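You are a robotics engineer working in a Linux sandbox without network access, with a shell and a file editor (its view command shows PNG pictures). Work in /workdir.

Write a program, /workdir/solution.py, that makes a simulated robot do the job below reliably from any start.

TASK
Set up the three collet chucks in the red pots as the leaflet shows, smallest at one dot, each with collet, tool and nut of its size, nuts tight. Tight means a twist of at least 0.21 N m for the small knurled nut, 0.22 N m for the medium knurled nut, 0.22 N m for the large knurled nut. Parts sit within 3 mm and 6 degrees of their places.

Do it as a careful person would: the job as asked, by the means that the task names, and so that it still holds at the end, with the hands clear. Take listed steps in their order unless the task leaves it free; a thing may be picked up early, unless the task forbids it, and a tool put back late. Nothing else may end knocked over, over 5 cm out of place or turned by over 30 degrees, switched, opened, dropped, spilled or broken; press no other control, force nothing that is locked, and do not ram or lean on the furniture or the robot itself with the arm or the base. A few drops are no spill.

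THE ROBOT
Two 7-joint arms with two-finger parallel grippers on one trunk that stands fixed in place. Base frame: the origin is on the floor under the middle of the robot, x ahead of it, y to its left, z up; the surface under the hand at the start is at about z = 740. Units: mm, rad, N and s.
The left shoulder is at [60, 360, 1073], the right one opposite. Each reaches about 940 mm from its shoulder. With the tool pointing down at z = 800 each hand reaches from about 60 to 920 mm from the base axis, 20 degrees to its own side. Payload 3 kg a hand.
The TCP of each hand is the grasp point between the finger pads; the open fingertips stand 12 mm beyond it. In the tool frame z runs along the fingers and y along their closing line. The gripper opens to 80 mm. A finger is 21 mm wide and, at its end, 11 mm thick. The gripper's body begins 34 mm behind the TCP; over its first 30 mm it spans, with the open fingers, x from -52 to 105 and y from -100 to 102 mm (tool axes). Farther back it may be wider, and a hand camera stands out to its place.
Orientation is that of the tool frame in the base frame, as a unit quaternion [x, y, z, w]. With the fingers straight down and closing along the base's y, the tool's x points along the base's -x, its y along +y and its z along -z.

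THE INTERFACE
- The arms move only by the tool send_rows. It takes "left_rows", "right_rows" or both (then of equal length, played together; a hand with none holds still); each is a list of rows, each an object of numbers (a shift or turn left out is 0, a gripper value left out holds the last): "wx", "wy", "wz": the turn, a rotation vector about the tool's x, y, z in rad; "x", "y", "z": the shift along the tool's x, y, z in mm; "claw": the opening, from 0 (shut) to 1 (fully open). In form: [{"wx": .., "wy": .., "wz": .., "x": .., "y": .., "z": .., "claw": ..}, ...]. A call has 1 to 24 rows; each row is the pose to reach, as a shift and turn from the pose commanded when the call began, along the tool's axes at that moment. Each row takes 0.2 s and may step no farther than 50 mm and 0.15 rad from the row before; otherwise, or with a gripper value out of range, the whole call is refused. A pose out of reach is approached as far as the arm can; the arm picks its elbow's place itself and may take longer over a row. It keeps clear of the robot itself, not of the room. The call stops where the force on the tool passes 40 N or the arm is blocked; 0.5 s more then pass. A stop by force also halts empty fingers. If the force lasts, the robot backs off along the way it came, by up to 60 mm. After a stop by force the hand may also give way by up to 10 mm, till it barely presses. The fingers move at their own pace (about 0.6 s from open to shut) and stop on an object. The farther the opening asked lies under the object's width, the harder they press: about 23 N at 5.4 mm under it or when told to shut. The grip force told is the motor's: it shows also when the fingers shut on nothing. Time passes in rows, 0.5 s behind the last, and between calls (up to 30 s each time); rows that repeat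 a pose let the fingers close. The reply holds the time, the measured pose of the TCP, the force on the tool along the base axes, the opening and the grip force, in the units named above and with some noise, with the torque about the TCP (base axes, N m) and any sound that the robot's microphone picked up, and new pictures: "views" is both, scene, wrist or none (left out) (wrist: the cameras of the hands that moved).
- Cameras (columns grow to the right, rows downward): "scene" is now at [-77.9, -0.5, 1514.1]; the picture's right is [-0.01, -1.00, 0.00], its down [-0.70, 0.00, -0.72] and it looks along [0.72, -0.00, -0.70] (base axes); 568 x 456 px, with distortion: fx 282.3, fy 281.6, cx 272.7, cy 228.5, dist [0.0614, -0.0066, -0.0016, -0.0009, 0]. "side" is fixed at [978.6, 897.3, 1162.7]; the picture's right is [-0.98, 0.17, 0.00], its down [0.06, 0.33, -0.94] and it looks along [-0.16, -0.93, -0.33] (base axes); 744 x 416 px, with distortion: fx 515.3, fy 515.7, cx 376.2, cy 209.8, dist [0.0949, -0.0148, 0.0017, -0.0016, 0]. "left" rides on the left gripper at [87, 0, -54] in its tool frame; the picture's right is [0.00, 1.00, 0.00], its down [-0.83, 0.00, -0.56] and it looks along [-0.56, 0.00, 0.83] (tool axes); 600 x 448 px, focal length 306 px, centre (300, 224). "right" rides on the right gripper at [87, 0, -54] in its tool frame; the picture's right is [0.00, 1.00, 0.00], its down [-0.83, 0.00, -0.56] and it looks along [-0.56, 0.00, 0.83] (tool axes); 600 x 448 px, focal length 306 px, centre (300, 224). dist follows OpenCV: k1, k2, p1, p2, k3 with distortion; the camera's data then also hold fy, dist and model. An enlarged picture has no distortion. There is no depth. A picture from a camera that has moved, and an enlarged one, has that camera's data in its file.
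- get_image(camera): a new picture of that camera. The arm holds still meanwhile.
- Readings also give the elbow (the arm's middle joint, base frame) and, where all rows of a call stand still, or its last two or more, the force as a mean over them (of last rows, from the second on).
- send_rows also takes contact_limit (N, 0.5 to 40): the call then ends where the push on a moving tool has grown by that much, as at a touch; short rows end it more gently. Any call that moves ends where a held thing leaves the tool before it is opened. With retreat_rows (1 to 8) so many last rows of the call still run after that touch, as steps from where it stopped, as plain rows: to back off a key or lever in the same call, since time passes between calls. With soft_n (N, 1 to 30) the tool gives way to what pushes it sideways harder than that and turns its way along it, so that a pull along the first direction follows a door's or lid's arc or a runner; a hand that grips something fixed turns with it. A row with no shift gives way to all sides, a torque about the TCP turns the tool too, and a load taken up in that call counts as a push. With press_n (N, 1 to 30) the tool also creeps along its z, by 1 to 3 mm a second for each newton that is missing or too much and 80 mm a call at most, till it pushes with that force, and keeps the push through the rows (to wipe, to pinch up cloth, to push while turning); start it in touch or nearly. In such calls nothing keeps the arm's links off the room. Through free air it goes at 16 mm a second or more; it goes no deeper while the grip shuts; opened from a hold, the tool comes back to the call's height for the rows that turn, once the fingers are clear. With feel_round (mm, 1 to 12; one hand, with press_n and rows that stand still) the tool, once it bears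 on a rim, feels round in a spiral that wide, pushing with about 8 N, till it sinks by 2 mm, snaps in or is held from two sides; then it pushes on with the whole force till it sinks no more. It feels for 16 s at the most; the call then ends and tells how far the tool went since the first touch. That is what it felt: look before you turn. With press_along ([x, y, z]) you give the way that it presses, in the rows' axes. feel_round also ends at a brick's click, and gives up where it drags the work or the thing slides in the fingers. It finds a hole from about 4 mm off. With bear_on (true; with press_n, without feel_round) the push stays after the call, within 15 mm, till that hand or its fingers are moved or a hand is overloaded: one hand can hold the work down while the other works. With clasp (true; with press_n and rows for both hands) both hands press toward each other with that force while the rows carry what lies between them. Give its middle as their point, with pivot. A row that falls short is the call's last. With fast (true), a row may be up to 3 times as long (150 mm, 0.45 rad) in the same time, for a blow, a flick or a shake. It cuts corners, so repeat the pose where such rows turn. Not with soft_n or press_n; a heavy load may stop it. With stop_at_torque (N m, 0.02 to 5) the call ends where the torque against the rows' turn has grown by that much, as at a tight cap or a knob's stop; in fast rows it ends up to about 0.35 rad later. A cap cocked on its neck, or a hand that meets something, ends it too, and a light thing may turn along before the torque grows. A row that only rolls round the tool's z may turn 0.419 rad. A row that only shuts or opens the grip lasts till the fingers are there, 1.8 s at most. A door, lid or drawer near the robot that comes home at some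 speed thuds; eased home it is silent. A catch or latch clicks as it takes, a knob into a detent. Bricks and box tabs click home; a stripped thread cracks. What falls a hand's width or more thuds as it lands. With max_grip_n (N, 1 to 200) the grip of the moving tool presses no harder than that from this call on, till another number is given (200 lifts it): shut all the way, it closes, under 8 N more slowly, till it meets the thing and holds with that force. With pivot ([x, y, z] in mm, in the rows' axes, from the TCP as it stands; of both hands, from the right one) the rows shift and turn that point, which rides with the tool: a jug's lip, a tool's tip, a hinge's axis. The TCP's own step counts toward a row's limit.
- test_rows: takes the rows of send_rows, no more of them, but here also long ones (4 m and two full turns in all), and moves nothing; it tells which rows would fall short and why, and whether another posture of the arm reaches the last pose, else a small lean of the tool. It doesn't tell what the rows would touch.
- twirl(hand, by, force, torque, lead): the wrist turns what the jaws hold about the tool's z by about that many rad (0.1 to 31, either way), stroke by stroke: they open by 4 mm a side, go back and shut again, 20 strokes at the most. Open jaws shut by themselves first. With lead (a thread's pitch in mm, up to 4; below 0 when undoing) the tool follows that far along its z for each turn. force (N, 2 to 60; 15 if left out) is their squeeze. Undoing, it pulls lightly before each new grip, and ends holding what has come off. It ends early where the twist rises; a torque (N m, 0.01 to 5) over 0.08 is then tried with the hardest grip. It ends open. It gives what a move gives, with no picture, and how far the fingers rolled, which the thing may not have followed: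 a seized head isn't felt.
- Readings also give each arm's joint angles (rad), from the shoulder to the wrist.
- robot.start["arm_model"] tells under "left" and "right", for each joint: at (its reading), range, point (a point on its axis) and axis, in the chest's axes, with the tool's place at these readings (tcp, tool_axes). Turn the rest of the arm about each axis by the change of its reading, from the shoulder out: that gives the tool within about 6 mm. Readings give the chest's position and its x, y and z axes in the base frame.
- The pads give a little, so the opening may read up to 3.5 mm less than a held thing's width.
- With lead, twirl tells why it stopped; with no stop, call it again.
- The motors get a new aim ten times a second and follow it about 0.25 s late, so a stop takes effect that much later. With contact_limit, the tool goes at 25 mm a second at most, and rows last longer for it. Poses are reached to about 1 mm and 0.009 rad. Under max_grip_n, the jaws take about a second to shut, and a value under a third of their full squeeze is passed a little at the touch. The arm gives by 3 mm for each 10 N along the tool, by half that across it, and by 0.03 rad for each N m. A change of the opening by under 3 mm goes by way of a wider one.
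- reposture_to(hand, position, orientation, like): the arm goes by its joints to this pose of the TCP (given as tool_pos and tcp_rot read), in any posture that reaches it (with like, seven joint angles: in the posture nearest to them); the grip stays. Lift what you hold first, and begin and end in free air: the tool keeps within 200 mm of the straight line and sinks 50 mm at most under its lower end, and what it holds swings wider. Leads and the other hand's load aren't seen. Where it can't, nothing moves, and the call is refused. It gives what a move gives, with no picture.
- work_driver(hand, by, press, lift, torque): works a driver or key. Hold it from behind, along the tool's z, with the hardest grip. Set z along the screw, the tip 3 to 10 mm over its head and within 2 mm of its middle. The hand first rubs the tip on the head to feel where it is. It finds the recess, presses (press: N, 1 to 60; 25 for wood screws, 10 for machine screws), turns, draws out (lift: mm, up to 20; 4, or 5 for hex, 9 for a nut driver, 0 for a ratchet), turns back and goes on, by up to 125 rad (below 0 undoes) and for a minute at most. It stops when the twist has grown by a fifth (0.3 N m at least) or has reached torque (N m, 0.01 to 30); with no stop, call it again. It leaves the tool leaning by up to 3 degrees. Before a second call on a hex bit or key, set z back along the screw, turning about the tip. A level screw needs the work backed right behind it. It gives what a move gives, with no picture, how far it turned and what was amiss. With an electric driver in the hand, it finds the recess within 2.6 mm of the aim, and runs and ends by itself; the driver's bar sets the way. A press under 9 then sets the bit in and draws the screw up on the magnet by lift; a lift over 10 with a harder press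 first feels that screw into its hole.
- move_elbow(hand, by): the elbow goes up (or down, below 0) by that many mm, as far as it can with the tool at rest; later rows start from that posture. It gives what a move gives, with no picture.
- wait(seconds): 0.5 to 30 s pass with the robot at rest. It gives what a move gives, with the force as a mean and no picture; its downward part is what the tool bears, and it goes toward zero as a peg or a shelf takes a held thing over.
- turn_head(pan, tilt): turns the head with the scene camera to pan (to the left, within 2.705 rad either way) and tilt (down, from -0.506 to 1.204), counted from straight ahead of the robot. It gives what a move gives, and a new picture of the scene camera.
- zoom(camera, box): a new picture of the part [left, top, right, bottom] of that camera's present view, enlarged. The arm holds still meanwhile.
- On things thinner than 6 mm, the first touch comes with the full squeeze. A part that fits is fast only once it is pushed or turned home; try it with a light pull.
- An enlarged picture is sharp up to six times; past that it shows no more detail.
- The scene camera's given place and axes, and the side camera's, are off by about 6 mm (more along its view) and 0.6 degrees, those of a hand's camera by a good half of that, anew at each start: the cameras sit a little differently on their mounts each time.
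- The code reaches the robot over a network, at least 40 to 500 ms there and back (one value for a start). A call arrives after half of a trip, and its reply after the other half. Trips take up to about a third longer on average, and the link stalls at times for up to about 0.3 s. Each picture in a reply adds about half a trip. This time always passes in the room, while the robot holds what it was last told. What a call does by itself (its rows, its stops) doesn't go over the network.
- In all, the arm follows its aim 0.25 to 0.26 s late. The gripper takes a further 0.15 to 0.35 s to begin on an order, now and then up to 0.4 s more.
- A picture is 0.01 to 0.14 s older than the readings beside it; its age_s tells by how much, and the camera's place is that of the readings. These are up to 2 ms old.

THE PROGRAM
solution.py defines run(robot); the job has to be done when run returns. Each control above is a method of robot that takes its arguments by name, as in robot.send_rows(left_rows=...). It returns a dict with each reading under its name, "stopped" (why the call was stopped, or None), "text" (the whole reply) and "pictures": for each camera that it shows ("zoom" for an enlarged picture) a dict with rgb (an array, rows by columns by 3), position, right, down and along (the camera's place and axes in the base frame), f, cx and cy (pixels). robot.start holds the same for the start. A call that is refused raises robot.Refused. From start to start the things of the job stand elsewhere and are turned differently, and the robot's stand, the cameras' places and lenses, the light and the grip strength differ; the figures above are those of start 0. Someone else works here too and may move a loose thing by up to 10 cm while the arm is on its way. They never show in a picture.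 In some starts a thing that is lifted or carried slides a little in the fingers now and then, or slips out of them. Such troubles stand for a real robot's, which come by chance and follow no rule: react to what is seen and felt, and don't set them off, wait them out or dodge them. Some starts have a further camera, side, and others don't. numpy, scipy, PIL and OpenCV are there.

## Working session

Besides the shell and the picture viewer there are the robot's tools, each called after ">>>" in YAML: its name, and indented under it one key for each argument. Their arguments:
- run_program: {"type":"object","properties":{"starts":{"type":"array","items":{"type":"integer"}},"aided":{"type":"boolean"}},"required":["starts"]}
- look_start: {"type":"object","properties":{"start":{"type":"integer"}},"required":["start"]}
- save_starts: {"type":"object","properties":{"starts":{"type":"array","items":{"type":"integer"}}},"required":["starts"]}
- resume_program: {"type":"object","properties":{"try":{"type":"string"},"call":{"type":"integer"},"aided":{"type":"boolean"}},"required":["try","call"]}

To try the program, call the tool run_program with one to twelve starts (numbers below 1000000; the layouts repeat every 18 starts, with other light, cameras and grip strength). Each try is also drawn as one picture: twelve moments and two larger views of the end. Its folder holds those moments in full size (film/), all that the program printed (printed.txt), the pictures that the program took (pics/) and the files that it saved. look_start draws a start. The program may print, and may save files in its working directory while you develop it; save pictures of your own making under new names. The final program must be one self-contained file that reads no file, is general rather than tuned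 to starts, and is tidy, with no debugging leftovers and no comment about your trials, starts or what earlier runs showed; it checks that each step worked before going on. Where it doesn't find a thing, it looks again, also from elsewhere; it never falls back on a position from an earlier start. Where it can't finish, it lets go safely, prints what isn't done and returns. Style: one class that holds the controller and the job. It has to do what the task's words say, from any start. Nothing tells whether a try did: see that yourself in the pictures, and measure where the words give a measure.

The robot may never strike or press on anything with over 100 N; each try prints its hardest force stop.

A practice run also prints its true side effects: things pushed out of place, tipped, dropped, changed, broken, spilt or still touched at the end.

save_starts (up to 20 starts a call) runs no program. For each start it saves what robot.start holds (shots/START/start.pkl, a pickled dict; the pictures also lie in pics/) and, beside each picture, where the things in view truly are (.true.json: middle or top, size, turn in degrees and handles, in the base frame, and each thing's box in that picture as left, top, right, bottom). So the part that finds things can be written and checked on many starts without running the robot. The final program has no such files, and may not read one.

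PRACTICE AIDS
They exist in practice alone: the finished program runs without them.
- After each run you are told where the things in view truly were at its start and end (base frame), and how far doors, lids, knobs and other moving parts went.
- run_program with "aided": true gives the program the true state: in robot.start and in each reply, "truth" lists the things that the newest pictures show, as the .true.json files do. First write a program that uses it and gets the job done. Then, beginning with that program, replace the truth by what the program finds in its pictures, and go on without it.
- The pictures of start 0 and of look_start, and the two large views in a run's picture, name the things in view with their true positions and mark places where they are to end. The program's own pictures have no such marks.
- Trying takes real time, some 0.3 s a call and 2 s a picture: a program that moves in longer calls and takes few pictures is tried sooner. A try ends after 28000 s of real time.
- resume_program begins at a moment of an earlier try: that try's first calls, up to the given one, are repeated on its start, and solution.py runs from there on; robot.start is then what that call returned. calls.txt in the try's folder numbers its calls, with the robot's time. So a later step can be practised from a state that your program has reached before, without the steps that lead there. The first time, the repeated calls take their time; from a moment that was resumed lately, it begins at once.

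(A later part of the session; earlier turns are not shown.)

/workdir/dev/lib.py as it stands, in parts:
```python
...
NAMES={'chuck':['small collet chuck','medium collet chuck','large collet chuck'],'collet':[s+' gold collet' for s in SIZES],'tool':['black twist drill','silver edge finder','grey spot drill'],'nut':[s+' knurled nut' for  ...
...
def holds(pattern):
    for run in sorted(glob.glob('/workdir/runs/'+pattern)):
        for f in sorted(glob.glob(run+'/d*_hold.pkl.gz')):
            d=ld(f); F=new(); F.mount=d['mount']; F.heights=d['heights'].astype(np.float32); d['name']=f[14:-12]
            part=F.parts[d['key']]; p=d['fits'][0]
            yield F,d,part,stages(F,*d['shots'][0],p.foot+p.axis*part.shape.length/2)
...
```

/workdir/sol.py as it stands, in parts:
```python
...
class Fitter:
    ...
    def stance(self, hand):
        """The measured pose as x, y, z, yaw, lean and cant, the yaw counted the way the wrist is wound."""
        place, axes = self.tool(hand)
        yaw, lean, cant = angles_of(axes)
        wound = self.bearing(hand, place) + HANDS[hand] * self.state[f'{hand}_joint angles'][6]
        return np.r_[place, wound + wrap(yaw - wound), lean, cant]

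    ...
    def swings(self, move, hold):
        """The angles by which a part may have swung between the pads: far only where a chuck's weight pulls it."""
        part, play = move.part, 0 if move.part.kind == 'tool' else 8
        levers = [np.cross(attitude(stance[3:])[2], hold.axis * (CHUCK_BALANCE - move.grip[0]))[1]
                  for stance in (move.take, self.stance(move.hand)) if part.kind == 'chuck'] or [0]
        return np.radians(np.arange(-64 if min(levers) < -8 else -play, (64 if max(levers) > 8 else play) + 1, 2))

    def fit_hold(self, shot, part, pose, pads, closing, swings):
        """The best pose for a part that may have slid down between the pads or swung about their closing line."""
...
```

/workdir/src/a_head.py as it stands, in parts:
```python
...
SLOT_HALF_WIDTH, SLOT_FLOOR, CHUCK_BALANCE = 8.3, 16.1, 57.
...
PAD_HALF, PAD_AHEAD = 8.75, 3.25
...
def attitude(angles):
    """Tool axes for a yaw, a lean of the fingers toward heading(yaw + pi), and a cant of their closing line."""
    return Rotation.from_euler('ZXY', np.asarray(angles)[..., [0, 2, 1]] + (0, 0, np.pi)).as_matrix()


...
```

```bash
cd /workdir && cat src/e_move.py src/f_plan.py
```

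```text
    # ---------------------------------------------------------------- moving

    def call(self, name, **arguments):
        try:
            reply = getattr(self.robot, name)(**arguments)
        except self.robot.Refused as refusal:
            raise Trouble(f'{name} was refused: {refusal}') from refusal
        self.state.update({key: value for key, value in reply.items() if key.startswith(tuple(HANDS))})
        return reply

    def tool(self, hand):
        """The measured place and axes of a hand's TCP."""
        return (np.array(self.state[f'{hand}_tool_pos'], float),
                Rotation.from_quat(self.state[f'{hand}_tcp_rot']).as_matrix())

    def stance(self, hand):
        """The measured pose as x, y, z, yaw, lean and cant, the yaw counted the way the wrist is wound."""
        place, axes = self.tool(hand)
        yaw, lean, cant = angles_of(axes)
        wound = self.bearing(hand, place) + HANDS[hand] * self.state[f'{hand}_joint angles'][6]
        return np.r_[place, wound + wrap(yaw - wound), lean, cant]

    @staticmethod
    def bearing(hand, places):
        return np.arctan2(places[..., 1] - SHOULDER[1] * HANDS[hand], places[..., 0] - SHOULDER[0])

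    def rows(self, hand, stances):
        place, axes = self.tool(hand)
        shifts = (stances[:, :3] - place) @ axes
        turns = Rotation.from_matrix(axes.T @ attitude(stances[:, 3:])).as_rotvec()
        for before, vector in zip(turns, turns[1:]):
            if np.linalg.norm(vector - before) > np.pi:
                vector -= 2 * np.pi * unit(vector)
        return [dict(zip(('x', 'y', 'z', 'wx', 'wy', 'wz'), map(float, row))) for row in np.c_[shifts, turns]]

    @staticmethod
    def spaced(corners, step, angle):
        """Stances along a line through corners, at most step and angle apart."""
        stances = []
        for a, b in zip(corners, corners[1:]):
            count = max(np.linalg.norm(b[:3] - a[:3]) / step, np.linalg.norm(b[3:] - a[3:]) / angle, 1)
            stances += list(np.linspace(a, b, int(np.ceil(count - 1e-6)) + 1)[1:])
        return np.array(stances)

    def follow(self, hand, *corners, step=42., gap=None, **options):
        """Moves through stances and gives the reason for a stop, if there was one."""
        stances = self.spaced([self.stance(hand), *corners], step, .125)
        for part in np.array_split(stances, np.ceil(len(stances) / 21)):
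            lead_in = self.spaced([self.stance(hand), part[0]], step * 1.1, .1)
            if len(lead_in) > 4:
                return 'it fell behind'
            rows = self.rows(hand, np.vstack([lead_in, part[1:]]))
            if gap is not None:
                rows[0]['claw'] = min(gap / 80, 1.)
            stopped = self.call('send_rows', **{f'{hand}_rows': rows}, **options)['stopped']
            if stopped:
                return stopped
        return None

    def go(self, hand, *corners, **options):
        """Moves through free air."""
        stopped = self.follow(hand, *corners, **options)
        if stopped or np.linalg.norm(self.tool(hand)[0] - corners[-1][:3]) > 12:
            raise Trouble(f'the {hand} hand did not get through: {stopped or "out of reach"}')

    def trim(self, hand, stance, tolerance=.3):
        """Takes out what error a move has left."""
        for _ in range(3):
            error = self.stance(hand) - stance
            if np.linalg.norm(error[:2]) < tolerance and np.linalg.norm(error[3:]) < .012:
                break
            self.go(hand, stance)

    def grip(self, hand, gap):
        self.call('send_rows', **{f'{hand}_rows': [{'claw': min(gap / 80, 1.)}]})
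        return self.state[f'{hand}_finger_gap']

    def route(self, hand, start, goal, load=None):
        """Corners of a way that clears everything between two stances, and loose parts wherever they may be."""
        loose = max((part.shape.length for part in self.parts.values() if not part.done and part.kind != 'tool'), default=0)
        line = np.vstack([start, self.spaced([start, goal], 20., .06)])
        needed = line[:, 2] - self.headroom(hand, line, 80., WIDE, load, loose)
        needed[[0, -1]] = np.maximum(needed[[0, -1]], line[[0, -1], 2])
        needed = np.maximum.reduce([needed, np.r_[needed[1:], 0], np.r_[0, needed[:-1]]])
        line[:, 2] = np.minimum(np.maximum.accumulate(needed), np.maximum.accumulate(needed[::-1])[::-1])
        return [*line[:-1:2], line[-1], goal]

    def make_way(self, hand):
        for other in HANDS:
            if other != hand and not self.parked(other):
                self.park(other)

    def travel(self, hand, goal, load=None, **options):
        self.make_way(hand)
        *way, goal = self.route(hand, self.stance(hand), goal, load)
        self.go(hand, *way, **options)
        self.lift_elbow(hand)
        self.go(hand, goal, **options)

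    def lift_elbow(self, hand):
        """Brings the elbow back up where it has drifted aside."""
        sag = self.posture(hand, self.stance(hand)[None]).elbows[0][0, 2] - self.state[f'{hand}_elbow'][2]
        if sag > 12:
            self.call('move_elbow', hand=hand, by=float(sag))

    @staticmethod
    def parking(hand):
        return np.r_[PARK * (1, HANDS[hand], 1), -.6 * HANDS[hand], 0, 0]

    def parked(self, hand):
        return np.linalg.norm(self.stance(hand)[:3] - self.parking(hand)[:3]) < 30

    def park(self, hand):
        self.go(hand, *self.route(hand, self.stance(hand), self.parking(hand)))
        self.lift_elbow(hand)

    def reachable(self, hand, *stances):
        """Whether the arm can get from where it is to each of these stances in turn, over the top."""
        self.make_way(hand)
        corners = [self.stance(hand)]
        for stance in stances:
            height = max(corners[-1][2], stance[2])
            corners += [np.r_[corners[-1][:2], height, corners[-1][3:]], np.r_[stance[:2], height, stance[3:]], stance]
        way = self.spaced(corners, 400., .9)
        return 'fall short' not in self.call('test_rows', **{f'{hand}_rows': self.rows(hand, way[:24])})['text']

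    # ---------------------------------------------------------------- room for the arm

    def chart(self, part=None, counts=(True, True, True)):
        """Draws up the height maps: one of what may hide a part, and one each for the fingers, hand and arm.

        counts tells for which of the three the part itself is in the way.
        """
        def add(heights, things):
            heights = heights.copy()
            for thing in things:
                if thing and thing.pose:
                    points = placed(thing.shape.cloud, thing.pose)
                    np.maximum.at(heights, self.cells(points), (points[:, 2] - TABLE).astype(np.float32))
            return heights

        self.heights = add(self.ground, [other for other in self.parts.values() if other is not part])
        rest = add(self.heights, self.spots)
        whole = add(rest, [part])
        self.layers, self.widened = [whole if count else rest for count in counts], {}

    def height_near(self, layer, radius, points):
        if (layer, radius) not in self.widened:
            disc = cv2.getStructuringElement(cv2.MORPH_ELLIPSE, (2 * round(radius / CELL) + 1,) * 2)
            self.widened[layer, radius] = cv2.dilate(self.layers[layer], disc)
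        return TABLE + self.widened[layer, radius][self.cells(points)]

    @staticmethod
    def posture(hand, stances):
        """The places and angles of the wrist of an arm that has its elbow up, and where the elbow may sway to."""
        axes, shoulder = attitude(stances[:, 3:]), SHOULDER * (1, HANDS[hand], 1)
        z = axes[..., 2]
        flange = stances[:, :3] - WRIST_BACK * z
        wrist = flange - WRIST_ASIDE * unit((flange - shoulder) * (1, 1, 0))
        for _ in range(3):
            ray = wrist - shoulder
            span, level = np.linalg.norm(ray, axis=1), unit(ray * (1, 1, 0))
            corner = np.arccos(np.clip((span ** 2 + FOREARM ** 2 - UPPER_ARM ** 2) / (2 * span * FOREARM), -1, 1))
            pitch = (np.arcsin(unit(ray)[:, 2]) - corner - FOREARM_KINK)[:, None]
            forearm = level * np.cos(pitch) + UP * np.sin(pitch)
            bend = np.arccos((forearm * z).sum(1))
            aside = unit(forearm - z * np.cos(bend)[:, None])
            wrist = flange - WRIST_ASIDE * aside
        roll = HANDS[hand] * np.arctan2(-(aside * axes[..., 1]).sum(1), -(aside * axes[..., 0]).sum(1))
        middle = np.mean(ROLL_RANGE)
        ray = unit(wrist - shoulder)
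        upward, hub = unit(UP - ray * ray[:, 2:]), wrist - ray * FOREARM * np.cos(corner)[:, None]
        elbows = [hub + FOREARM * np.sin(corner)[:, None] * (upward * np.cos(sway) + np.cross(upward, ray) * np.sin(sway))
                  for sway in (0, -ELBOW_SWAY, ELBOW_SWAY)]
        return Record(wrist=wrist, flange=flange, elbows=elbows, forearm=forearm, bend=bend, roll=middle + wrap(roll - middle),
                      span=np.linalg.norm(wrist - shoulder, axis=1),
                      flipped=((UP * np.cos(pitch) - level * np.sin(pitch)) * z).sum(1) > 0)

    def strain(self, hand, stances):
        """How awkward each stance is for the arm (infinite if out of reach); winds the yaws the wrist's way."""
        arm = self.posture(hand, stances)
        wound = self.bearing(hand, stances) + HANDS[hand] * arm.roll
        stances[:, 3] = wound + wrap(stances[:, 3] - wound)
        play = np.minimum(arm.roll - ROLL_RANGE[0], ROLL_RANGE[1] - arm.roll)
        strain = (np.maximum(arm.span - 635, 0) / 36) ** 2 + np.maximum(.6 - play, 0) * 2 + \
            np.maximum(.7 - arm.bend, 0) * 3 + 3 * arm.flipped
        return np.where((arm.span < 704) & (arm.span > 230) & (play > .12) & (arm.bend > .25), strain, np.inf)

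    def headroom(self, hand, stances, gap, margins, load=None, least=0.):
        """How far each stance could sink before the fingers, hand, load or arm come too near anything."""
        gap = np.broadcast_to(gap, len(stances))
        if len(stances) > 200:
            return np.concatenate([self.headroom(hand, stances[i:i + 200], gap[i:i + 200], margins, load, least)
                                   for i in range(0, len(stances), 200)])
        axes, arm = attitude(stances[:, 3:]), self.posture(hand, stances)
        body = self.body if load is None else np.vstack([self.body, load])
        finger = self.finger + gap[:, None, None] * (0, .5, 0)
        joints = [arm.flange + axes[..., 2] * 40, arm.flange - axes[..., 2] * 30, (arm.flange + arm.wrist) / 2,
                  *(arm.wrist - arm.forearm * along for along in range(0, 300, 60))]
        clouds = [stances[:, None, :3] + points @ axes.transpose(0, 2, 1)
                  for points in (np.hstack([finger, finger * (1, -1, 1)]), body)]
        joints += [(elbow + arm.wrist) / 2 for elbow in arm.elbows]
        clouds.append(np.hstack([joint[:, None] + ARM_RADIUS * self.bowl for joint in joints] +
                                [elbow[:, None] + ELBOW_RADIUS * self.bowl for elbow in arm.elbows]))
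        return np.min([(cloud[..., 2] - above - np.maximum(self.height_near(layer, aside, cloud), TABLE + least)).min(1)
                       for layer, (cloud, (aside, above)) in enumerate(zip(clouds, margins))], 0)

    # ---------------------------------------------------------------- choosing grasps

    def seat(self, part):
        """The pose in which a part is to be let go: on the axis of the part or pot that takes it."""
        place = self.pots[part.size]
        if part.kind != 'chuck':
            below = self.parts['collet' if part.kind == 'tool' else 'chuck', part.size]
            place = (below.pose.foot + below.pose.axis * below.shape.length)[:2]
        return Record(foot=np.r_[place, TABLE + SEAT_TOP[part.kind] - part.shape.length], axis=UP,
                      slots=self.row + np.pi / 2 if part.kind == 'chuck' else None)

    def options(self, part, pose, leeway=None, keyed=False, dodges=DODGES[:1]):
        """The ways to hold a part at a pose, as lists of (cost, stance, gap), by the hold that they make.

        The hand may stay higher by leeway; without one, by as much as leaves the part between the pads.
        A keyed hold also fixes where the chuck's slots are in the hand.
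        """
        tilt, azimuth = np.arccos(np.clip(pose.axis[2], -1, 1)), np.arctan2(pose.axis[1], pose.axis[0])
        if np.sin(tilt) < .12:
            ways = [(i % 12 if keyed else None, yaw + (pose.slots if keyed else 0), np.pi * (tilt > 1), 0, 0)
                    for i, yaw in enumerate(YAWS)]
        else:
            ways = [(None, *way, *dodge) for way in ((azimuth, tilt), (azimuth + np.pi, -tilt)) for dodge in dodges]
        found = {}
        for hand, (number, (height, width, least, most)) in itertools.product(HANDS, enumerate(part.grips)):
            holds = [(slant, key, yaw, wrap(np.radians(slant) + tipped), *dodge) for key, yaw, tipped, *dodge in ways
                     for slant in range(-175, 181, 5) if least <= abs(slant) <= most]
            holds = [hold for hold in holds if -.9 < hold[3] < 1.25]
            if not holds:
                continue
            yaw, lean, roll, skew = np.array([hold[2:] for hold in holds]).T
            axes = turn(skew[:, None] * UP) @ turn(roll[:, None] * pose.axis) @ attitude(np.c_[yaw, lean, 0 * yaw])
            stances = np.c_[pose.foot + pose.axis * height - PAD_AHEAD * axes[..., 2], angles_of(axes)]
            costs = self.strain(hand, stances) + 2 * abs(lean) + 5 * abs(roll) + 8 * abs(skew) + .4 * number
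            gaps = (width + 8 + 24 * abs(np.sin(roll)) + 18 * abs(np.sin(skew))) / np.cos(roll) / np.cos(skew)
            limit = np.full(len(holds), leeway) if leeway else (
                PAD_HALF * (np.cos(lean) + abs(np.sin(lean))) - 2.5 if np.sin(tilt) > .5 else
                np.full(len(holds), 2. + 6 * number))
            usable = np.flatnonzero(np.isfinite(costs))
            if len(usable):
                rise = np.maximum(-self.headroom(hand, stances[usable], gaps[usable], CLOSE), 0)
                stances[usable, 2] += rise
                costs[usable] += .2 * rise + 1.2
                usable = usable[rise <= limit[usable]]
            if len(usable):
                roomy = usable[self.headroom(hand, stances[usable], gaps[usable] + 8, ROOMY) > -.01]
                costs[roomy] -= 1.2
                gaps[roomy] += 8
            for i in usable:
                found.setdefault((hand, number, *holds[i][:2]), []).append((costs[i], stances[i], gaps[i]))
        return found

    def clearings(self):
        """Free places on the table, well away from everything and in reach of both arms if possible."""
        room = cv2.distanceTransform((self.bench & (self.layers[0] == 0)).astype(np.uint8), cv2.DIST_L2, 5) * CELL
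        far = np.maximum(*[np.hypot(*self.local(Record(at=SHOULDER[:2] * (1, side), yaw=0))) for side in (1, -1)])
        worth = (np.minimum(room, 110) - .25 * np.maximum(far - 640, 0) + 100) * (room > 45)
        places = []
        for _ in range(3):
            places.append(CORNER + CELL * np.array(cv2.minMaxLoc(worth)[3]))
            worth[np.hypot(*self.local(Record(at=places[-1], yaw=0))) < 110] = 0
        return places

    def layovers(self, part):
        """Poses on the table from which a part can be gripped anew, each with the ways to put it so and to take it."""
        lying, stops = self.lying_tilt(part), []
        for place in self.clearings():
            rests = [[(lying + extra, azimuth) for extra in (0, -.3, .3, .45)] for azimuth in YAWS[::2]]
            if part.kind in ('collet', 'nut'):
                rests.append([(0, 0)])
            for rest in rests:
                poses = [self.rest_pose(part, place, 0, *way) for way in rest]
                puts = [(pose, self.options(part, pose, 6.), 4 * abs(way[0] - rest[0][0]))
                        for pose, way in zip(poses, rest)]
                stops.append(Record(puts=puts, takes=self.options(part, poses[0]), onward=np.inf))
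        return stops

    @staticmethod
    def cheapest(takes, puts):
        """The least cost of a move by one of some holds to one of some targets."""
        return min((min(way[0] for way in takes[hold]) + min(way[0] for way in ways[hold]) + extra
                    for _, ways, extra in puts for hold in ways if hold in takes), default=np.inf)

    def plan(self, part, takes=None):
        """The next move of a part: straight to its seat if that is easy, else by way of the table.

        takes is given for a part that is already in the hand.
        """
        seat, keyed = self.seat(part), part.kind == 'chuck' and part.pose.slots is not None
        if not takes:
            self.chart(part, (False, True, True))
            takes = self.options(part, part.pose, dodges=DODGES)
            takes.update(self.options(part, part.pose, keyed=True) if keyed else {})
            takes = {hold: [(cost + self.mistrust(part, hold[0], stance), stance, gap) for cost, stance, gap in ways]
                     for hold, ways in takes.items()}
        self.chart(part, (False, False, False))
        finals = [(seat, self.options(part, seat, EARLY[part.kind], seat.slots is not None), 0)]
        if part.kind == 'chuck' and not (keyed and self.at_pot(part)):
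            on_keys = Record(foot=seat.foot + UP * KEY_HEIGHT, axis=UP)
            finals.append((on_keys, self.options(part, on_keys, EARLY[part.kind]), MOVE_COST))
        puts = finals
        if self.cheapest(takes, finals) > MOVE_COST + 3:
            stops = self.layovers(part)
            for _ in range(2):
                for stop in stops:
                    stop.onward = self.cheapest(stop.takes, puts) + MOVE_COST
                puts = finals + [(pose, ways, extra + stop.onward) for stop in stops if np.isfinite(stop.onward)
                                 for pose, ways, extra in stop.puts]
        moves = []
        for target, ways, extra in puts:
            for hold in ways.keys() & takes.keys():
                yaw, idle = self.stance(hold[0])[3], .5 * self.parked(hold[0])
                moves += [Record(part=part, hand=hold[0], key=hold, grip=part.grips[hold[1]], target=target,
                                 take=take, put=put, open=opening, release=release,
                                 cost=first + second + extra + idle + .1 * (abs(take[3] - yaw) + abs(put[3] - take[3])))
                          for first, take, opening in takes[hold] for second, put, release in ways[hold]]
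        refused = []
        for move in sorted(moves, key=lambda move: move.cost):
            if len(refused) < 25 and not any(move.hand == other.hand and abs(move.take - other.take).max() < 1 and
                                             abs(move.put - other.put).max() < .3 for other in refused):
                if self.reachable(move.hand, move.take, move.put + RISE * 50, move.put):
                    return move
                refused.append(move)
        raise Trouble(f'no way was found to grip the {part.name}')

    @staticmethod
    def mistrust(part, hand, stance):
        """The extra cost of a grasp that is like those which have gone wrong."""
        return sum(.6 + 2 * (np.linalg.norm(stance[3:] - move.take[3:]) < .4)
                   for move in part.failed if move.hand == hand)

    def at_pot(self, part, pose=None):
        return np.linalg.norm(self.middle(part, pose)[:2] - self.pots[part.size]) < 8
```

```bash
cd /workdir && cat src/z_debug.py build.sh dev/show.sh dev/lib.py dev/ed.py dev/v1.py dev/v6.py dev/v3.py
```

```text
# ======================================================================= DEBUG (dev only)
import pickle, time, traceback
NAMES={'chuck':['small collet chuck','medium collet chuck','large collet chuck'],'collet':[s+' gold collet' for s in SIZES],'tool':['black twist drill','silver edge finder','grey spot drill'],'nut':[s+' knurled nut' for s in SIZES]}
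np.set_printoptions(linewidth=200,suppress=True,precision=2)
LIMIT=1400; TIGHTEN=(0,); DROP={}
class Dbg(Fitter):
    n=0; truth={}; t=0; k=0; calls=None; dropped=()
    def log(s,*a): print(f'[{s.n} {s.t:.0f}s]',*a,flush=True)
    def call(s,name,**a):
        if s.t>LIMIT: raise RuntimeError('time limit')
        s.calls=s.calls or open('log.txt','w',1)
        r=super().call(name,**a); s.n+=1; s.t=r.get('time_s',s.t)
        if r.get('truth'): s.truth={**s.truth,**{t['name']:t for t in r['truth']}}
        h=a.get('hand') or ([k for k in a if k.endswith('_rows')] or ['     '])[0][:-5]
        if name=='test_rows':
            if 'fall short' in r['text']: s.log('TEST',r['text'][:100])
        elif h:
            print(s.n,f'{s.t:.0f}',name,h,len(a.get(h+'_rows',())),a.get('contact_limit',''),s.stance(h),r[h+'_contact_force'],r[h+'_finger_gap'],r[h+'_grip_force'],r[h+'_joint angles'],r[h+'_elbow'],r['stopped'] or '',*[l for l in r['text'].split('\n') if 'sound' in l or 'heard' in l],file=s.calls)
            if name=='twirl' or 'feel_round' in a or r['stopped'] and 'as much as was asked' not in r['stopped'] and 'amount asked' not in r['stopped']:
                s.log('  ',name,str(r['stopped'])[:100],r[h+'_tool_pos'],r[h+'_contact_force'],r[h+'_finger_gap'],r['text'].split('rolled')[-1][:24].replace('\n',' ')*(name=='twirl'))
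        return r
    def follow(s,hand,*corners,**o):
        r=super().follow(hand,*corners,**o); e=s.stance(hand)-corners[-1]
        if not r and (abs(e[:3]).max()>4 or abs(e[3:]).max()>.04): s.log('SHORT',hand,corners[-1],e,s.state[hand+'_joint angles'])
        return r
    def err(s,part,pose):
        t=s.truth.get(NAMES[part.kind][part.size]); c=pose.foot+pose.axis*part.shape.length/2
        o=f'{c.round()} t{np.degrees(np.arccos(np.clip(pose.axis[2],-1,1))):.0f} m{getattr(pose,"match",0):.2f}'
        if t: o+=f' E{(c-t["centre"]).round(1)} tt{t["tilt"]}'
        if getattr(pose,'slots',None) is not None: o+=f' sl {np.degrees(pose.slots):.0f}'+(f'/{(t["yaw"]+90)%180:.0f}' if t else '')
        return o
    def dump(s,tag,**d):
        s.k+=1
        d.update(mount=s.mount,pots=s.pots,holes=s.holes,row=s.row,truth=s.truth,heights=s.heights.astype(np.float16),poses={k:p.pose for k,p in s.parts.items()},
                 firsts={k:p.first for k,p in s.parts.items()},done={k:p.done for k,p in s.parts.items()},state={k:v for k,v in s.state.items() if k.startswith(tuple(HANDS))},spotlist=[dict(vars(p),shape=None) for p in s.spots])
        import gzip; pickle.dump(d,gzip.open(f'd{s.n:04d}_{tag}.pkl.gz','wb',1))
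    def pics(s,shots): return [(v[0].hand,{k:x for k,x in v[0].picture.items()},v[0].gap) for v in shots]
    def refine_mounts(s,views):
        if len(views)==12: return super().refine_mounts(views)
        s.dump('calib',views=s.pics([[v] for v in views]),weight=s.mount_weight,ground=s.ground,bench=s.bench,leaflet=s.leaflet)
        super().refine_mounts(views)
    def read_dots(s,v):
        super().read_dots(v); s.log('dots',s.pots.ravel())
    def shoot(s,*a):
        s.shot=super().shoot(*a); return s.shot
    def mark_changes(s,v):
        s.dump('survey',views=s.pics([[x] for x in v])); super().mark_changes(v)
    def try_spots(s,kind,spots):
        s.log('spots',kind,' '.join(f'({p.place[0]:.0f},{p.place[1]:.0f}){getattr(p.pose,"merit",0):.0f}' for p in spots),'| true',[s.truth[n]['centre'] for n in NAMES[kind] if n in s.truth]); super().try_spots(kind,spots)
    def inspect(s,spot,parts,lengthwise=None):
        t=time.process_time(); shots,poses=super().inspect(spot,parts,lengthwise)
        s.dump('insp',spot=spot,keys=[(p.kind,p.size) for p in parts],shots=s.pics(shots),fits=poses,lengthwise=lengthwise)
        if len(parts)>1 or not poses[0]: s.log('insp',parts[0].kind,spot.round(),' '.join(f'{p.size}:{q.match:.2f}/{q.merit:.0f}' for p,q in zip(parts,poses) if q),f'cpu {time.process_time()-t:.1f}')
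        return shots,poses
    def accept(s,part,pose,shots):
        super().accept(part,pose,shots); s.log(' =',part.name,s.err(part,pose))
    def plan(s,part,takes=None):
        t=time.process_time(); m=super().plan(part,takes)
        s.log('REPLAN' if takes else 'PLAN',part.name,m.hand,m.key[1:],m.take,m.put,round(m.open),round(m.release),f'cost {m.cost:.1f} cpu {time.process_time()-t:.1f}'); return m
    def take(s,move):
        try: super().take(move)
        except Trouble:
            s.dump('last',key=(move.part.kind,move.part.size),shots=s.pics([s.shot])); raise
        s.log(' took',s.state[move.hand+'_finger_gap'],s.state[move.hand+'_grip_force'],'N')
    def fit_hold(s,shot,part,pose,pads,closing,swings):
        seen=super().fit_hold(shot,part,pose,pads,closing,swings)
        s.dump('hold',key=(part.kind,part.size),shots=s.pics([shot]),fits=[pose,seen],tool=s.tool(shot[0].hand),pads=pads,swings=swings)
        s.log(' hold',s.err(part,pose),'| seen',s.err(part,seen)); return seen
    def let_go(s,hand,gap):
        s.log(' let go',s.stance(hand)); super().let_go(hand,gap)
    def wring(s,*a):
        n=s.n; r=super().wring(*a); s.log('  wring',r,(s.n-n)//4,'strokes'); return r
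    def tighten(s,part):
        def ang(): return s.truth[NAMES['nut'][part.size]]['yaw']-s.truth[NAMES['chuck'][part.size]]['yaw'] if s.truth else 0
        if part.size in TIGHTEN:
            if not hasattr(part,'y0'): part.y0=ang()
            super().tighten(part); s.log('TIGHT',part.name,'phi',wrap(part.y0-ang(),360))
        else: part.done=True
    def travel(s,hand,goal,load=None,**o):
        if load is not None and s.carrying.move.part.kind in DROP and s.carrying.move.part.name not in s.dropped:
            s.dropped+=(s.carrying.move.part.name,); way=s.route(hand,s.stance(hand),goal,load)
            s.go(hand,*way[:np.random.randint(1,len(way))]); s.log('DROP at',s.stance(hand)); s.grip(hand,s.state[hand+'_finger_gap']+8); s.grip(hand,0)
            raise Trouble('dropped for practice')
        super().travel(hand,goal,load,**o)
def run(robot):
    d=Dbg(robot)
    try: d.run()
    except Exception as e: print(traceback.format_exc() if 'time limit' not in str(e) else 'TIME')
    print(' '*2100); print('END',d.n,d.t,''.join('+' if p.done else '-' for p in d.parts.values()))
#!/bin/sh
cd /workdir; cat src/[a-y]_*.py > sol.py
if [ "$1" = dbg ]; then cat sol.py src/z_debug.py > solution.py; fi
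if [ "$1" = final ]; then cp sol.py solution.py; fi
#!/bin/sh
# brief log: skips routine lines
grep -v '^ *$' /workdir/runs/$1/printed.txt | grep -v ' dots \| let go\| hold \| took ' | awk '!/ = /||/m0\.[012]/||/t[1-9][0-9]+ m/||/E\[[^]]*[2-9]\.[^]]*\]/' | sed -E 's/ +/ /g; s/ cpu [0-9.]+//' | cut -c1-${2:-170}
import sys,glob,gzip,pickle,time,types,numpy as np,cv2
sys.path.insert(0,'/workdir'); sys.path.insert(0,'/workdir/dev')
import sol
from sol import *
np.set_printoptions(linewidth=200,suppress=True,precision=2)
NAMES={'chuck':['small collet chuck','medium collet chuck','large collet chuck'],'collet':[s+' gold collet' for s in SIZES],'tool':['black twist drill','silver edge finder','grey spot drill'],'nut':[s+' knurled nut' for s in SIZES]}
def ld(f): return pickle.load(gzip.open(f))
def new():
    return Fitter(types.SimpleNamespace(start={}))
def calib(run):
    d=ld(glob.glob(f'/workdir/runs/{run}/d*_calib.pkl.gz')[0]); F=new()
    F.mount,F.mount_weight=d['mount'],d['weight']
    for k in ('pots','holes','row','ground','bench','leaflet'): setattr(F,k,d[k])
    F.chart()
    return F,[F.view(*v) for v in d['views']],d
def stages(F,h,p,gap,spot):
    depth=(spot-np.array(p['position']))@np.array(p['along'])
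    return [F.view(h,p,gap,max(p['f']/depth/q,1)) for q in (.8,1.6,3.4)]
def crop(F,view,shape,pose,half=None,size=320,edges=False,pts=None):
    c=pose.foot+pose.axis*shape.length/2; eye,ax=view.eye,view.axes
    half=half or shape.length*.5+shape.radius*.7
    h=view.f*half/((c-eye)@ax[:,2]); u=F.project(view,c); k=size/(2*h)
    M=np.array([[k,0,size/2-k*u[0]],[0,k,size/2-k*u[1]]])
    src=view.rgb[...,::-1] if not edges else cv2.cvtColor((np.hypot(view.edges[...,0],view.edges[...,1])*255).clip(0,255).astype(np.uint8),cv2.COLOR_GRAY2BGR)
    im=cv2.warpAffine(np.ascontiguousarray(src),M,(size,size),flags=cv2.INTER_CUBIC)
    if not edges: im=(255*(im/255.)**.7).astype(np.uint8)
    if pts is not False:
        P=F.outline(view,shape,pose)[0] if pts is None else pts
        for q in F.project(view,P)*k+M[:,2]: cv2.circle(im,(int(q[0]*8),int(q[1]*8)),7,(0,255,0) if not edges else (0,0,255),-1,cv2.LINE_AA,3)
    return im
def sheet(ims,cols,f='/workdir/tmp/a.png'):
    ims=list(ims)
    while len(ims)%cols: ims.append(0*ims[0])
    cv2.imwrite(f,np.vstack([np.hstack(ims[i:i+cols]) for i in range(0,len(ims),cols)]))
def ringmap(F,items,rs,zs,shape=None):
    """items: (view,pose). mean edge support of circles (r,z): far half and near half"""
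    out=np.zeros((2,len(zs),len(rs))); cnt=np.zeros(2)
    for v,pose in items:
        s=v.eye-pose.foot; t=unit(s-(s@pose.axis)*pose.axis); n=np.cross(pose.axis,t)
        for half,angs in enumerate((np.radians(np.linspace(80,280,30)),np.radians(np.linspace(-80,80,24)))):
            rad=np.cos(angs)[:,None]*t+np.sin(angs)[:,None]*n; tan=np.cross(pose.axis,rad)
            P=pose.foot+zs[:,None,None,None]*pose.axis+rs[None,:,None,None]*rad
            u=F.project(v,P); d=unit(F.project(v,P+.1*tan)-u); f=F.sample(v.edges,u.reshape(len(zs),-1,2)).reshape(*u.shape[:3],3)
            out[half]+=(f[...,0]*(d[...,1]**2-d[...,0]**2)-f[...,1]*2*d[...,0]*d[...,1]).mean(2); cnt[half]+=1
    return out/cnt[:,None,None]
def ringpeaks(M,rs,zs,least=.2):
    for nm,m in zip(('far','near'),M):
        m=m.astype(np.float32); i,j=np.nonzero((m>=cv2.dilate(m,np.ones((13,7))))&(m>least)); o=np.argsort(-zs[i])
        print('  ',nm,' '.join(f'({rs[b]:.1f},{zs[a]:.1f}){m[a,b]*100:.0f}' for a,b in zip(i[o],j[o])))
def cases(pattern):
    for run in sorted(glob.glob('/workdir/runs/'+pattern)):
        c=ld(glob.glob(run+'/d*_calib.pkl.gz')[0])
        for f in sorted(glob.glob(run+'/d*_insp.pkl.gz')):
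            d=ld(f); F=new(); F.mount=d['mount']
            for k in ('ground','bench','leaflet'): setattr(F,k,c[k])
            for k in ('pots','holes','row'): setattr(F,k,d[k])
            for k,p in d['poses'].items(): F.parts[k].pose=p
            d['name']=f[14:-12]; yield F,d
def getstages(F,d): return list(zip(*[stages(F,*s,d['spot']) for s in d['shots']]))
import os
def recal(run):
    F,V,d=calib(run); F.refine_mounts(V); F.read_dots(V[12:]); pickle.dump((F.mount,F.pots,F.row),open(f'/workdir/tmp/m_{run}.pkl','wb')); return F
_cases=cases
def cases(pattern):
    for F,d in _cases(pattern):
        f=f'/workdir/tmp/m_{d["name"].split("/")[0]}.pkl'
        if os.path.exists(f): F.mount,F.pots,F.row=pickle.load(open(f,'rb'))
        yield F,d
def holds(pattern):
    for run in sorted(glob.glob('/workdir/runs/'+pattern)):
        for f in sorted(glob.glob(run+'/d*_hold.pkl.gz')):
            d=ld(f); F=new(); F.mount=d['mount']; F.heights=d['heights'].astype(np.float32); d['name']=f[14:-12]
            part=F.parts[d['key']]; p=d['fits'][0]
            yield F,d,part,stages(F,*d['shots'][0],p.foot+p.axis*part.shape.length/2)
def scene(run,n=-1):
    """Fitter restored from the n-th insp dump (or the last one at/before call n if n>40)."""
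    c=ld(glob.glob(f'/workdir/runs/{run}/d*_calib.pkl.gz')[0]); fs=sorted(glob.glob(f'/workdir/runs/{run}/d*_insp.pkl.gz'))
    f=[f for f in fs if int(f.split('/d')[-1][:4])<=n][-1] if n>40 else fs[n]
    d=ld(f); F=new(); F.mount=d['mount']; F.state=d['state']
    for k in ('ground','bench','leaflet'): setattr(F,k,c[k])
    for k in ('pots','holes','row'): setattr(F,k,d[k])
    for k,p in d['poses'].items(): F.parts[k].pose=p; F.parts[k].first=d['firsts'][k]; F.parts[k].done=d['done'][k]
    F.spots=[Record(**dict(s,shape=F.parts[s['kind'],1].shape)) for s in d['spotlist']]
    F.reachable=lambda *a:True; F.chart(); return F,d
def hmap(F,c,half=160,k=1.5):
    x,y=np.meshgrid(np.arange(-half,half,1/k),np.arange(-half,half,1/k))
    h=F.layers[0][F.cells(np.dstack([c[0]-y,c[1]-x]))]
    return cv2.applyColorMap((np.sqrt(h/270)*255).clip(0,255).astype(np.uint8),cv2.COLORMAP_TURBO)
def scatter(x,y,c=None,name='',w=380,h=300):
    im=np.full((h,w,3),255,np.uint8); x0,x1,y0,y1=x.min(),x.max(),y.min(),y.max()
    for i in range(len(x)): cv2.circle(im,(int(30+(x[i]-x0)/(x1-x0)*(w-40)),int(h-20-(y[i]-y0)/(y1-y0)*(h-40))),1,(255,0,0) if c is None or c[i]>0 else (0,0,255),-1)
    cv2.putText(im,f'{name} x {x0:.2f}..{x1:.2f} y {y0:.2f}..{y1:.2f}',(4,12),0,.4,(0,0,0)); 
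    if y0<0<y1: yy=int(h-20+y0/(y1-y0)*(h-40)); cv2.line(im,(0,yy),(w,yy),(0,160,0))
    return im
def edit(f,*pairs):
    f='/workdir/src/'+f; s=open(f).read()
    for a,b in pairs:
        assert s.count(a)==1,(f,a,s.count(a))
        s=s.replace(a,b)
    open(f,'w').write(s)
def between(f,a,b,new):
    f='/workdir/src/'+f; s=open(f).read(); i=s.index(a); j=s.index(b,i) if b else len(s)
    open(f,'w').write(s[:i]+new+s[j:])
from lib import *
for run,key in (('019_start8',('collet',2)),('019_start13',('chuck',1)),('019_start17',('chuck',1))):
    F,d=scene(run); p=F.parts[key]
    F.chart(p,(False,True,True)); t=F.options(p,p.pose,dodges=DODGES); print(run,sum(map(len,t.values())))
    for k,v in sorted(t.items(),key=lambda kv:min(w[0] for w in kv[1]))[:3]: print('  ',k,min(v,key=lambda w:w[0]))
    t0=time.time()
    try: m=F.plan(p); print('plan',m.hand,m.grip,m.take,m.put,m.cost,time.time()-t0)
    except Trouble as e: print(e)
from lib import *
res={}
for F,d,part,shot in holds('019_*'):
    pose=d['fits'][0]; place,axes=d['tool']; h=((place+axes[:,2]*PAD_AHEAD)-pose.foot)@pose.axis
    g=min(part.grips,key=lambda g:abs(g[0]-h))[0]; t0=time.time()
    s=F.fit_hold(shot,part,pose,pose.foot+pose.axis*g,axes[:,1]); t=d['truth'][NAMES[part.kind][part.size]]
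    e=np.linalg.norm(s.foot+s.axis*part.shape.length/2-t['centre']); tilt=np.degrees(np.arccos(s.axis[2].clip(-1,1)))
    res.setdefault(part.kind,[]).append(s.match)
    if e>1.8 or abs(tilt-t['tilt'])>2.5 or s.match<.28 or np.linalg.norm(s.foot-pose.foot)>2.2 or np.linalg.norm(s.axis-pose.axis)>.035: print(d['name'],part.name,f'm {s.match:.2f} err {e:.1f} tilt {tilt:.0f}/{t["tilt"]} moved {np.linalg.norm(s.foot-pose.foot):.1f} {np.linalg.norm(s.axis-pose.axis):.3f} {time.time()-t0:.1f}s')
for k,v in res.items(): print(k,len(v),np.sort(v)[:8],np.median(v))
from lib import *
import re
s=pickle.load(open('/workdir/shots/0/start.pkl','rb')); M=s['arm_model']
def fk(hand,q):
    m=M[hand]; R=np.eye(3); t=np.zeros(3); P=[]
    for i in range(7):
        p=R@np.array(m['point'][i])+t; a=R@np.array(m['axis'][i]); P.append(p)
        Q=turn(unit(a)*(q[i]-m['at'][i])); R=Q@R; t=Q@(t-p)+p
    return np.array(P+[R@m['tcp']+t])+(0,0,1073)
rows=[]
for f in glob.glob('/workdir/runs/019_*/log.txt'):
    for l in open(f):
        w=l.split()
        if w[2]!='send_rows': continue
        b=re.findall(r'\[([^\]]*)\]',l); st=np.array(b[0].split(),float); q=np.array(b[2].split(','),float)
        rows.append((w[3],np.r_[st,0][:6],q))
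out=[]
for hand,st,q in rows:
    P=fk(hand,q); a=Fitter.posture(hand,st[None]); sh,el,wr=P[1],P[3],P[4]
    ray=unit(wr-sh); up=unit(UP-ray*ray[2]); side=np.cross(up,ray); e=el-sh
    out.append((HANDS[hand],np.degrees(np.arctan2(e@side,e@up))*HANDS[hand],a.span[0],np.linalg.norm(wr-sh),*(wr-a.wrist[0]),Fitter.bearing(hand,st)*HANDS[hand],a.roll[0],q[6],st[4],q[2]*HANDS[hand],a.bend[0],st[2],*(P[7]-st[:3]),*q))
out=np.array(out); pickle.dump((rows,out),open('/workdir/tmp/arm.pkl','wb'))
print(len(out)); pc=lambda v:np.percentile(v,[0,1,10,50,90,99,100])
for n,i in (('swivel',1),('span',2),('dwx',4),('dwy',5),('dwz',6),('q3',11)): print(n,pc(out[:,i]))
print('dspan',pc(out[:,3]-out[:,2]),'droll',pc(out[:,9]-out[:,8]))
import matplotlib; matplotlib.use('Agg'); import matplotlib.pyplot as plt
fig,ax=plt.subplots(1,4,figsize=(16,4))
for a,(n,i) in zip(ax,(('span',2),('bearing',7),('roll',8),('lean',10))): a.scatter(out[:,i],out[:,1],c=out[:,0],s=4); a.set_title(n)
plt.tight_layout(); plt.savefig('/workdir/tmp/a.png',dpi=80)
```

```bash
cd /workdir && export OMP_NUM_THREADS=1 OPENBLAS_NUM_THREADS=1 && cat > dev/v6.py <<'E'
from lib import *
res={}
for F,d,part,shot in holds(sys.argv[1]):
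    if part.kind not in sys.argv[2:]: continue
    pose=d['fits'][0]; place,axes=d['tool']; h=((place+axes[:,2]*PAD_AHEAD)-pose.foot)@pose.axis
    g=min(part.grips,key=lambda g:abs(g[0]-h)); t0=time.time(); hand=shot[0].hand
    F.state=d['state']; hold=Record(foot=(pose.foot-place)@axes,axis=pose.axis@axes)
    move=Record(part=part,hand=hand,grip=g,take=F.stance(hand)); sw=F.swings(move,hold)
    s=F.fit_hold(shot,part,pose,pose.foot+pose.axis*g[0],axes[:,1],sw); t=d['truth'][NAMES[part.kind][part.size]]
    e=np.linalg.norm(s.foot+s.axis*part.shape.length/2-t['centre']); tilt=np.degrees(np.arccos(s.axis[2].clip(-1,1)))
    res.setdefault(part.kind,[]).append(s.match)
    if e>1.8 or abs(tilt-t['tilt'])>2.5 or s.match<.28 or np.linalg.norm(s.foot-pose.foot)>2.2 or np.linalg.norm(s.axis-pose.axis)>.035: print(d['name'],part.name,f'm {s.match:.2f} err {e:.1f} tilt {tilt:.0f}/{t["tilt"]} moved {np.linalg.norm(s.foot-pose.foot):.1f} {np.linalg.norm(s.axis-pose.axis):.3f} {time.time()-t0:.1f}s',np.degrees(sw[[0,-1]]))
for k,v in res.items(): print(k,len(v),np.sort(v)[:8],np.median(v))
E
cd dev; timeout 250 python v1.py; timeout 300 python v6.py '019_*' chuck
```

```text
019_start8 15
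   ('right', 1, -100, None) (np.float64(5.163420220640269), array([572.5 ,  -8.51, 759.04,   1.51,  -0.32,   0.  ]), np.float64(37.698390456867706))
   ('right', 0, -100, None) (np.float64(5.884839209830166), array([574.2 ,  -3.24, 764.89,   1.53,  -0.32,   0.14]), np.float64(41.4938878096404))
   ('right', 1, -105, None) (np.float64(5.9812532439583), array([572.71,  -8.77, 756.75,   1.69,  -0.41,  -0.  ]), np.float64(42.73350848097265))
plan right (32.5, 26.0, 0, 100) [574.2   -3.24 764.89   1.53  -0.32   0.14] [422.75 192.   756.08   3.14  -0.02   0.  ] 15.044894149596125 5.742194414138794
019_start13 54
   ('left', 1, -75, None) (np.float64(4.441522489041554), array([843.15, 268.34, 767.27,  -0.77,  -0.02,   0.27]), np.float64(63.0580587947379))
   ('left', 1, -80, None) (np.float64(4.9549001716293795), array([842.95, 268.54, 770.7 ,  -0.77,  -0.11,   0.27]), np.float64(63.0580587947379))
   ('left', 0, -80, None) (np.float64(5.261343420397631), array([859.58, 248.96, 774.17,  -0.72,  -0.12,   0.44]), np.float64(48.42144616126191))
plan left (np.float64(58.400000000000006), 46.0, 50, 130) [843.15 268.34 767.27  -0.77  -0.02   0.27] [538.01 -29.98 767.39  -2.09  -0.01  -0.  ] 14.34875098019095 3.799241304397583
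019_start17 9
   ('left', 1, 105, None) (np.float64(3.3930805918009277), array([635.33, 177.69, 766.91,   1.69,   0.53,   0.13]), np.float64(57.903668948862766))
   ('left', 1, 110, None) (np.float64(4.836644758060942), array([635.28, 177.92, 773.25,   1.69,   0.62,   0.13]), np.float64(57.903668948862766))
   ('left', 1, 100, None) (np.float64(6.702961363107743), array([635.12, 177.46, 775.58,   1.86,   0.45,   0.13]), np.float64(62.002003620668134))
plan left (np.float64(58.400000000000006), 46.0, 50, 130) [635.33 177.69 766.91   1.69   0.53   0.13] [365.43 -98.82 766.94  -0.52   0.53   0.  ] 14.10986061892491 4.080793857574463
019_start17/d0174 large chuck m 0.41 err 0.3 tilt 2/3 moved 4.8 0.051 0.0s [-8.  8.]
019_start3/d0185 large chuck m 0.38 err 2.1 tilt 0/0 moved 2.0 0.004 0.1s [-8.  8.]
019_start5/d0131 small chuck m 0.34 err 1.2 tilt 8/6 moved 12.8 0.140 0.0s [-8.  8.]
019_start6/d0272 medium chuck m 0.31 err 3.7 tilt 66/63 moved 12.1 0.139 0.1s [-64.   8.]
019_start6/d0302 medium chuck m 0.26 err 0.3 tilt 10/12 moved 16.4 0.168 0.1s [-8.  8.]
019_start9/d0271 medium chuck m 0.36 err 0.6 tilt 68/68 moved 12.1 0.126 0.1s [-64.   8.]
019_start9/d0300 medium chuck m 0.19 err 20.3 tilt 1/31 moved 2.5 0.020 0.0s [-8.  8.]
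019_start9/d0390 medium chuck m 0.40 err 2.4 tilt 1/2 moved 1.9 0.008 0.0s [-8.  8.]
chuck 37 [0.19 0.26 0.31 0.32 0.34 0.34 0.36 0.37] 0.40289261225868694
```

```bash
cd /workdir && export OMP_NUM_THREADS=1 OPENBLAS_NUM_THREADS=1 && grep -n 'PLAN medium chuck\| hold ' runs/019_start9/printed.txt | cut -c1-220 | sed -n 1,22p; cat > dev/w1.py <<'E'
from lib import *
for run,n,take in (('019_start9','0271',None),('019_start6','0272',None),('019_start9','0300',None)):
  for F,d,part,shot in holds(run):
    if n not in d['name']: continue
    pose=d['fits'][0]; place,axes=d['tool']; h=((place+axes[:,2]*PAD_AHEAD)-pose.foot)@pose.axis
    g=min(part.grips,key=lambda g:abs(g[0]-h)); hand=shot[0].hand
    s=F.fit_hold(shot,part,pose,pose.foot+pose.axis*g[0],axes[:,1],np.radians(np.arange(-64,65,2)))
    ang=np.degrees(np.arcsin(np.cross(pose.axis,s.axis)@axes[:,1]))
    hold=Record(foot=(pose.foot-place)@axes,axis=pose.axis@axes); F.state=d['state']
    print(d['name'],g,'swing',ang,s.match,'hold axis',hold.axis,'lever now',np.cross(axes[2],hold.axis*(CHUCK_BALANCE-g[0]))[1], 'lever lean0',np.cross(attitude([0,0,0])[2],hold.axis*(CHUCK_BALANCE-g[0]))[1],F.stance(hand))
E
cd dev; timeout 200 python w1.py
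```

```text
12:[138 255s]  hold [570. 189. 871.] t0 m0.00 E[-0.2 -0.7  0. ] tt0 | seen [570. 190. 872.] t0 m0.42 E[-0.3 -0.4  0.5] tt0
15:[156 280s] PLAN medium chuck left 85.0 [705.96 444.22 828.25  -2.68   0.  ] [570.2   99.76 842.25  -1.57   0.  ] 41.0 41.0 cost 0.5 cpu 1.3
26:[242 452s]  hold [568.   9. 873.] t0 m0.00 E[-0.1 -0.3  0.6] tt0 | seen [568.   9. 872.] t0 m0.36 E[-0.   0.2  0.2] tt0
29:[260 477s] PLAN medium chuck left 85.0 [742.94 363.66 772.09  -0.97   0.02] [714.   -15.6  774.5   -1.57  -0.01] 41.0 41.0 cost 9.5 cpu 8.3
31:[271 504s]  hold [714.  17. 791.] t75 m0.00 E[-0.1  0.8  5.3] tt68 | seen [714.  16. 786.] t68 m0.37 E[-0.3 -0.2 -0.2] tt68
34:[287 545s] PLAN medium chuck right 85.0 [713.59 -17.93 772.83   1.57  -0.53] [567.91  99.76 848.3    3.14   0.79] 41.0 41.0 cost 7.0 cpu 10.0
36:[300 569s]  hold [570.  99. 880.] t0 m0.00 E[-20.9  -0.   -3.6] tt31 | seen [571.  99. 882.] t1 m0.19 E[-20.3   0.3  -1.8] tt31
42:[375 730s] PLAN medium chuck left 85.0 [701.81  42.18 774.46  -3.45  -0.17] [573.15  99.76 847.37  -0.     1.13] 41.0 41.0 cost 8.2 cpu 12.1
44:[390 766s]  hold [571. 100. 880.] t1 m0.00 E[2.9 0.2 2.6] tt2 | seen [571. 100. 880.] t1 m0.30 E[2.9 0.2 2.8] tt2
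56:[449 863s]  hold [569. 190. 889.] t0 m0.00 E[-0.4  0.3  0.1] tt0 | seen [569. 190. 889.] t0 m0.53 E[-0.1 -0.1  0. ] tt0
61:[475 900s]  hold [569. 100. 891.] t0 m0.00 E[-0.5  0.4  0.2] tt1 | seen [570. 101. 891.] t1 m0.48 E[-0.1  0.9 -0.4] tt1
66:[506 953s]  hold [570.   9. 894.] t0 m0.00 E[ 1.1 -0.  -0.1] tt0 | seen [570.   9. 894.] t0 m0.50 E[ 0.9 -0.3 -0.1] tt0
78:[568 1054s]  hold [570. 191. 919.] t0 m0.00 E[ 0.1 -0.3 -0.3] tt0 | seen [569. 190. 918.] t1 m0.64 E[-1.  -0.5 -1. ] tt0
83:[597 1098s]  hold [569. 100. 922.] t0 m0.00 E[-0.9  0.5 -0.3] tt1 | seen [571. 100. 921.] t1 m0.46 E[ 0.7 -0.1 -1.1] tt1
88:[623 1136s]  hold [571.   8. 923.] t0 m0.00 E[ 0.8 -0.1  0.2] tt0 | seen [570.   9. 923.] t1 m0.59 E[-0.1  0.6 -0. ] tt0
96:[667 1196s]  hold [571. 190. 919.] t1 m0.00 E[ 2.6 -0.9 -0.7] tt5 | seen [569. 191. 917.] t13 m0.63 E[ 1.3 -0.3 -2.6] tt5
98:[674 1207s]  hold [569. 192. 913.] t1 m0.00 E[ 1.2 -0.4 -1.7] tt8 | seen [569. 192. 913.] t1 m0.57 E[ 1.1 -0.3 -2.3] tt8
100:[684 1220s]  hold [569. 191. 914.] t1 m0.00 E[ 1.3 -0.8 -2.1] tt8 | seen [569. 192. 913.] t1 m0.60 E[ 1.  -0.4 -2.5] tt8
116:[761 1352s]  hold [571. 189. 935.] t0 m0.00 E[0.1 0.4 0.4] tt0 | seen [572. 189. 935.] t1 m0.37 E[0.8 0.  0.4] tt0
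019_start9/d0271 (85.0, 25.0, 0, 90) swing -7.213526178537253 0.3564416119452734 hold axis [-0.97 -0.   -0.26] lever now -27.05033523319209 lever lean0 -27.060775956610453 [713.6  -16.3  803.7   -1.57  -0.    -0.  ]
019_start6/d0272 (85.0, 25.0, 0, 90) swing 62.34204771172881 0.33614574476291664 hold axis [-0.94  0.   -0.34] lever now -26.974301638224276 lever lean0 -26.329905803062726 [ 436.8  -196.4   805.7    -0.52    0.08   -0.  ]
019_start9/d0300 (85.0, 25.0, 0, 90) swing 30.745824688141425 0.41877428981546266 hold axis [ 0.71 -0.   -0.71] lever now 0.02550124653402719 lever lean0 19.826222394972632 [566.6   99.1  916.6    3.15   0.79   0.  ]
```

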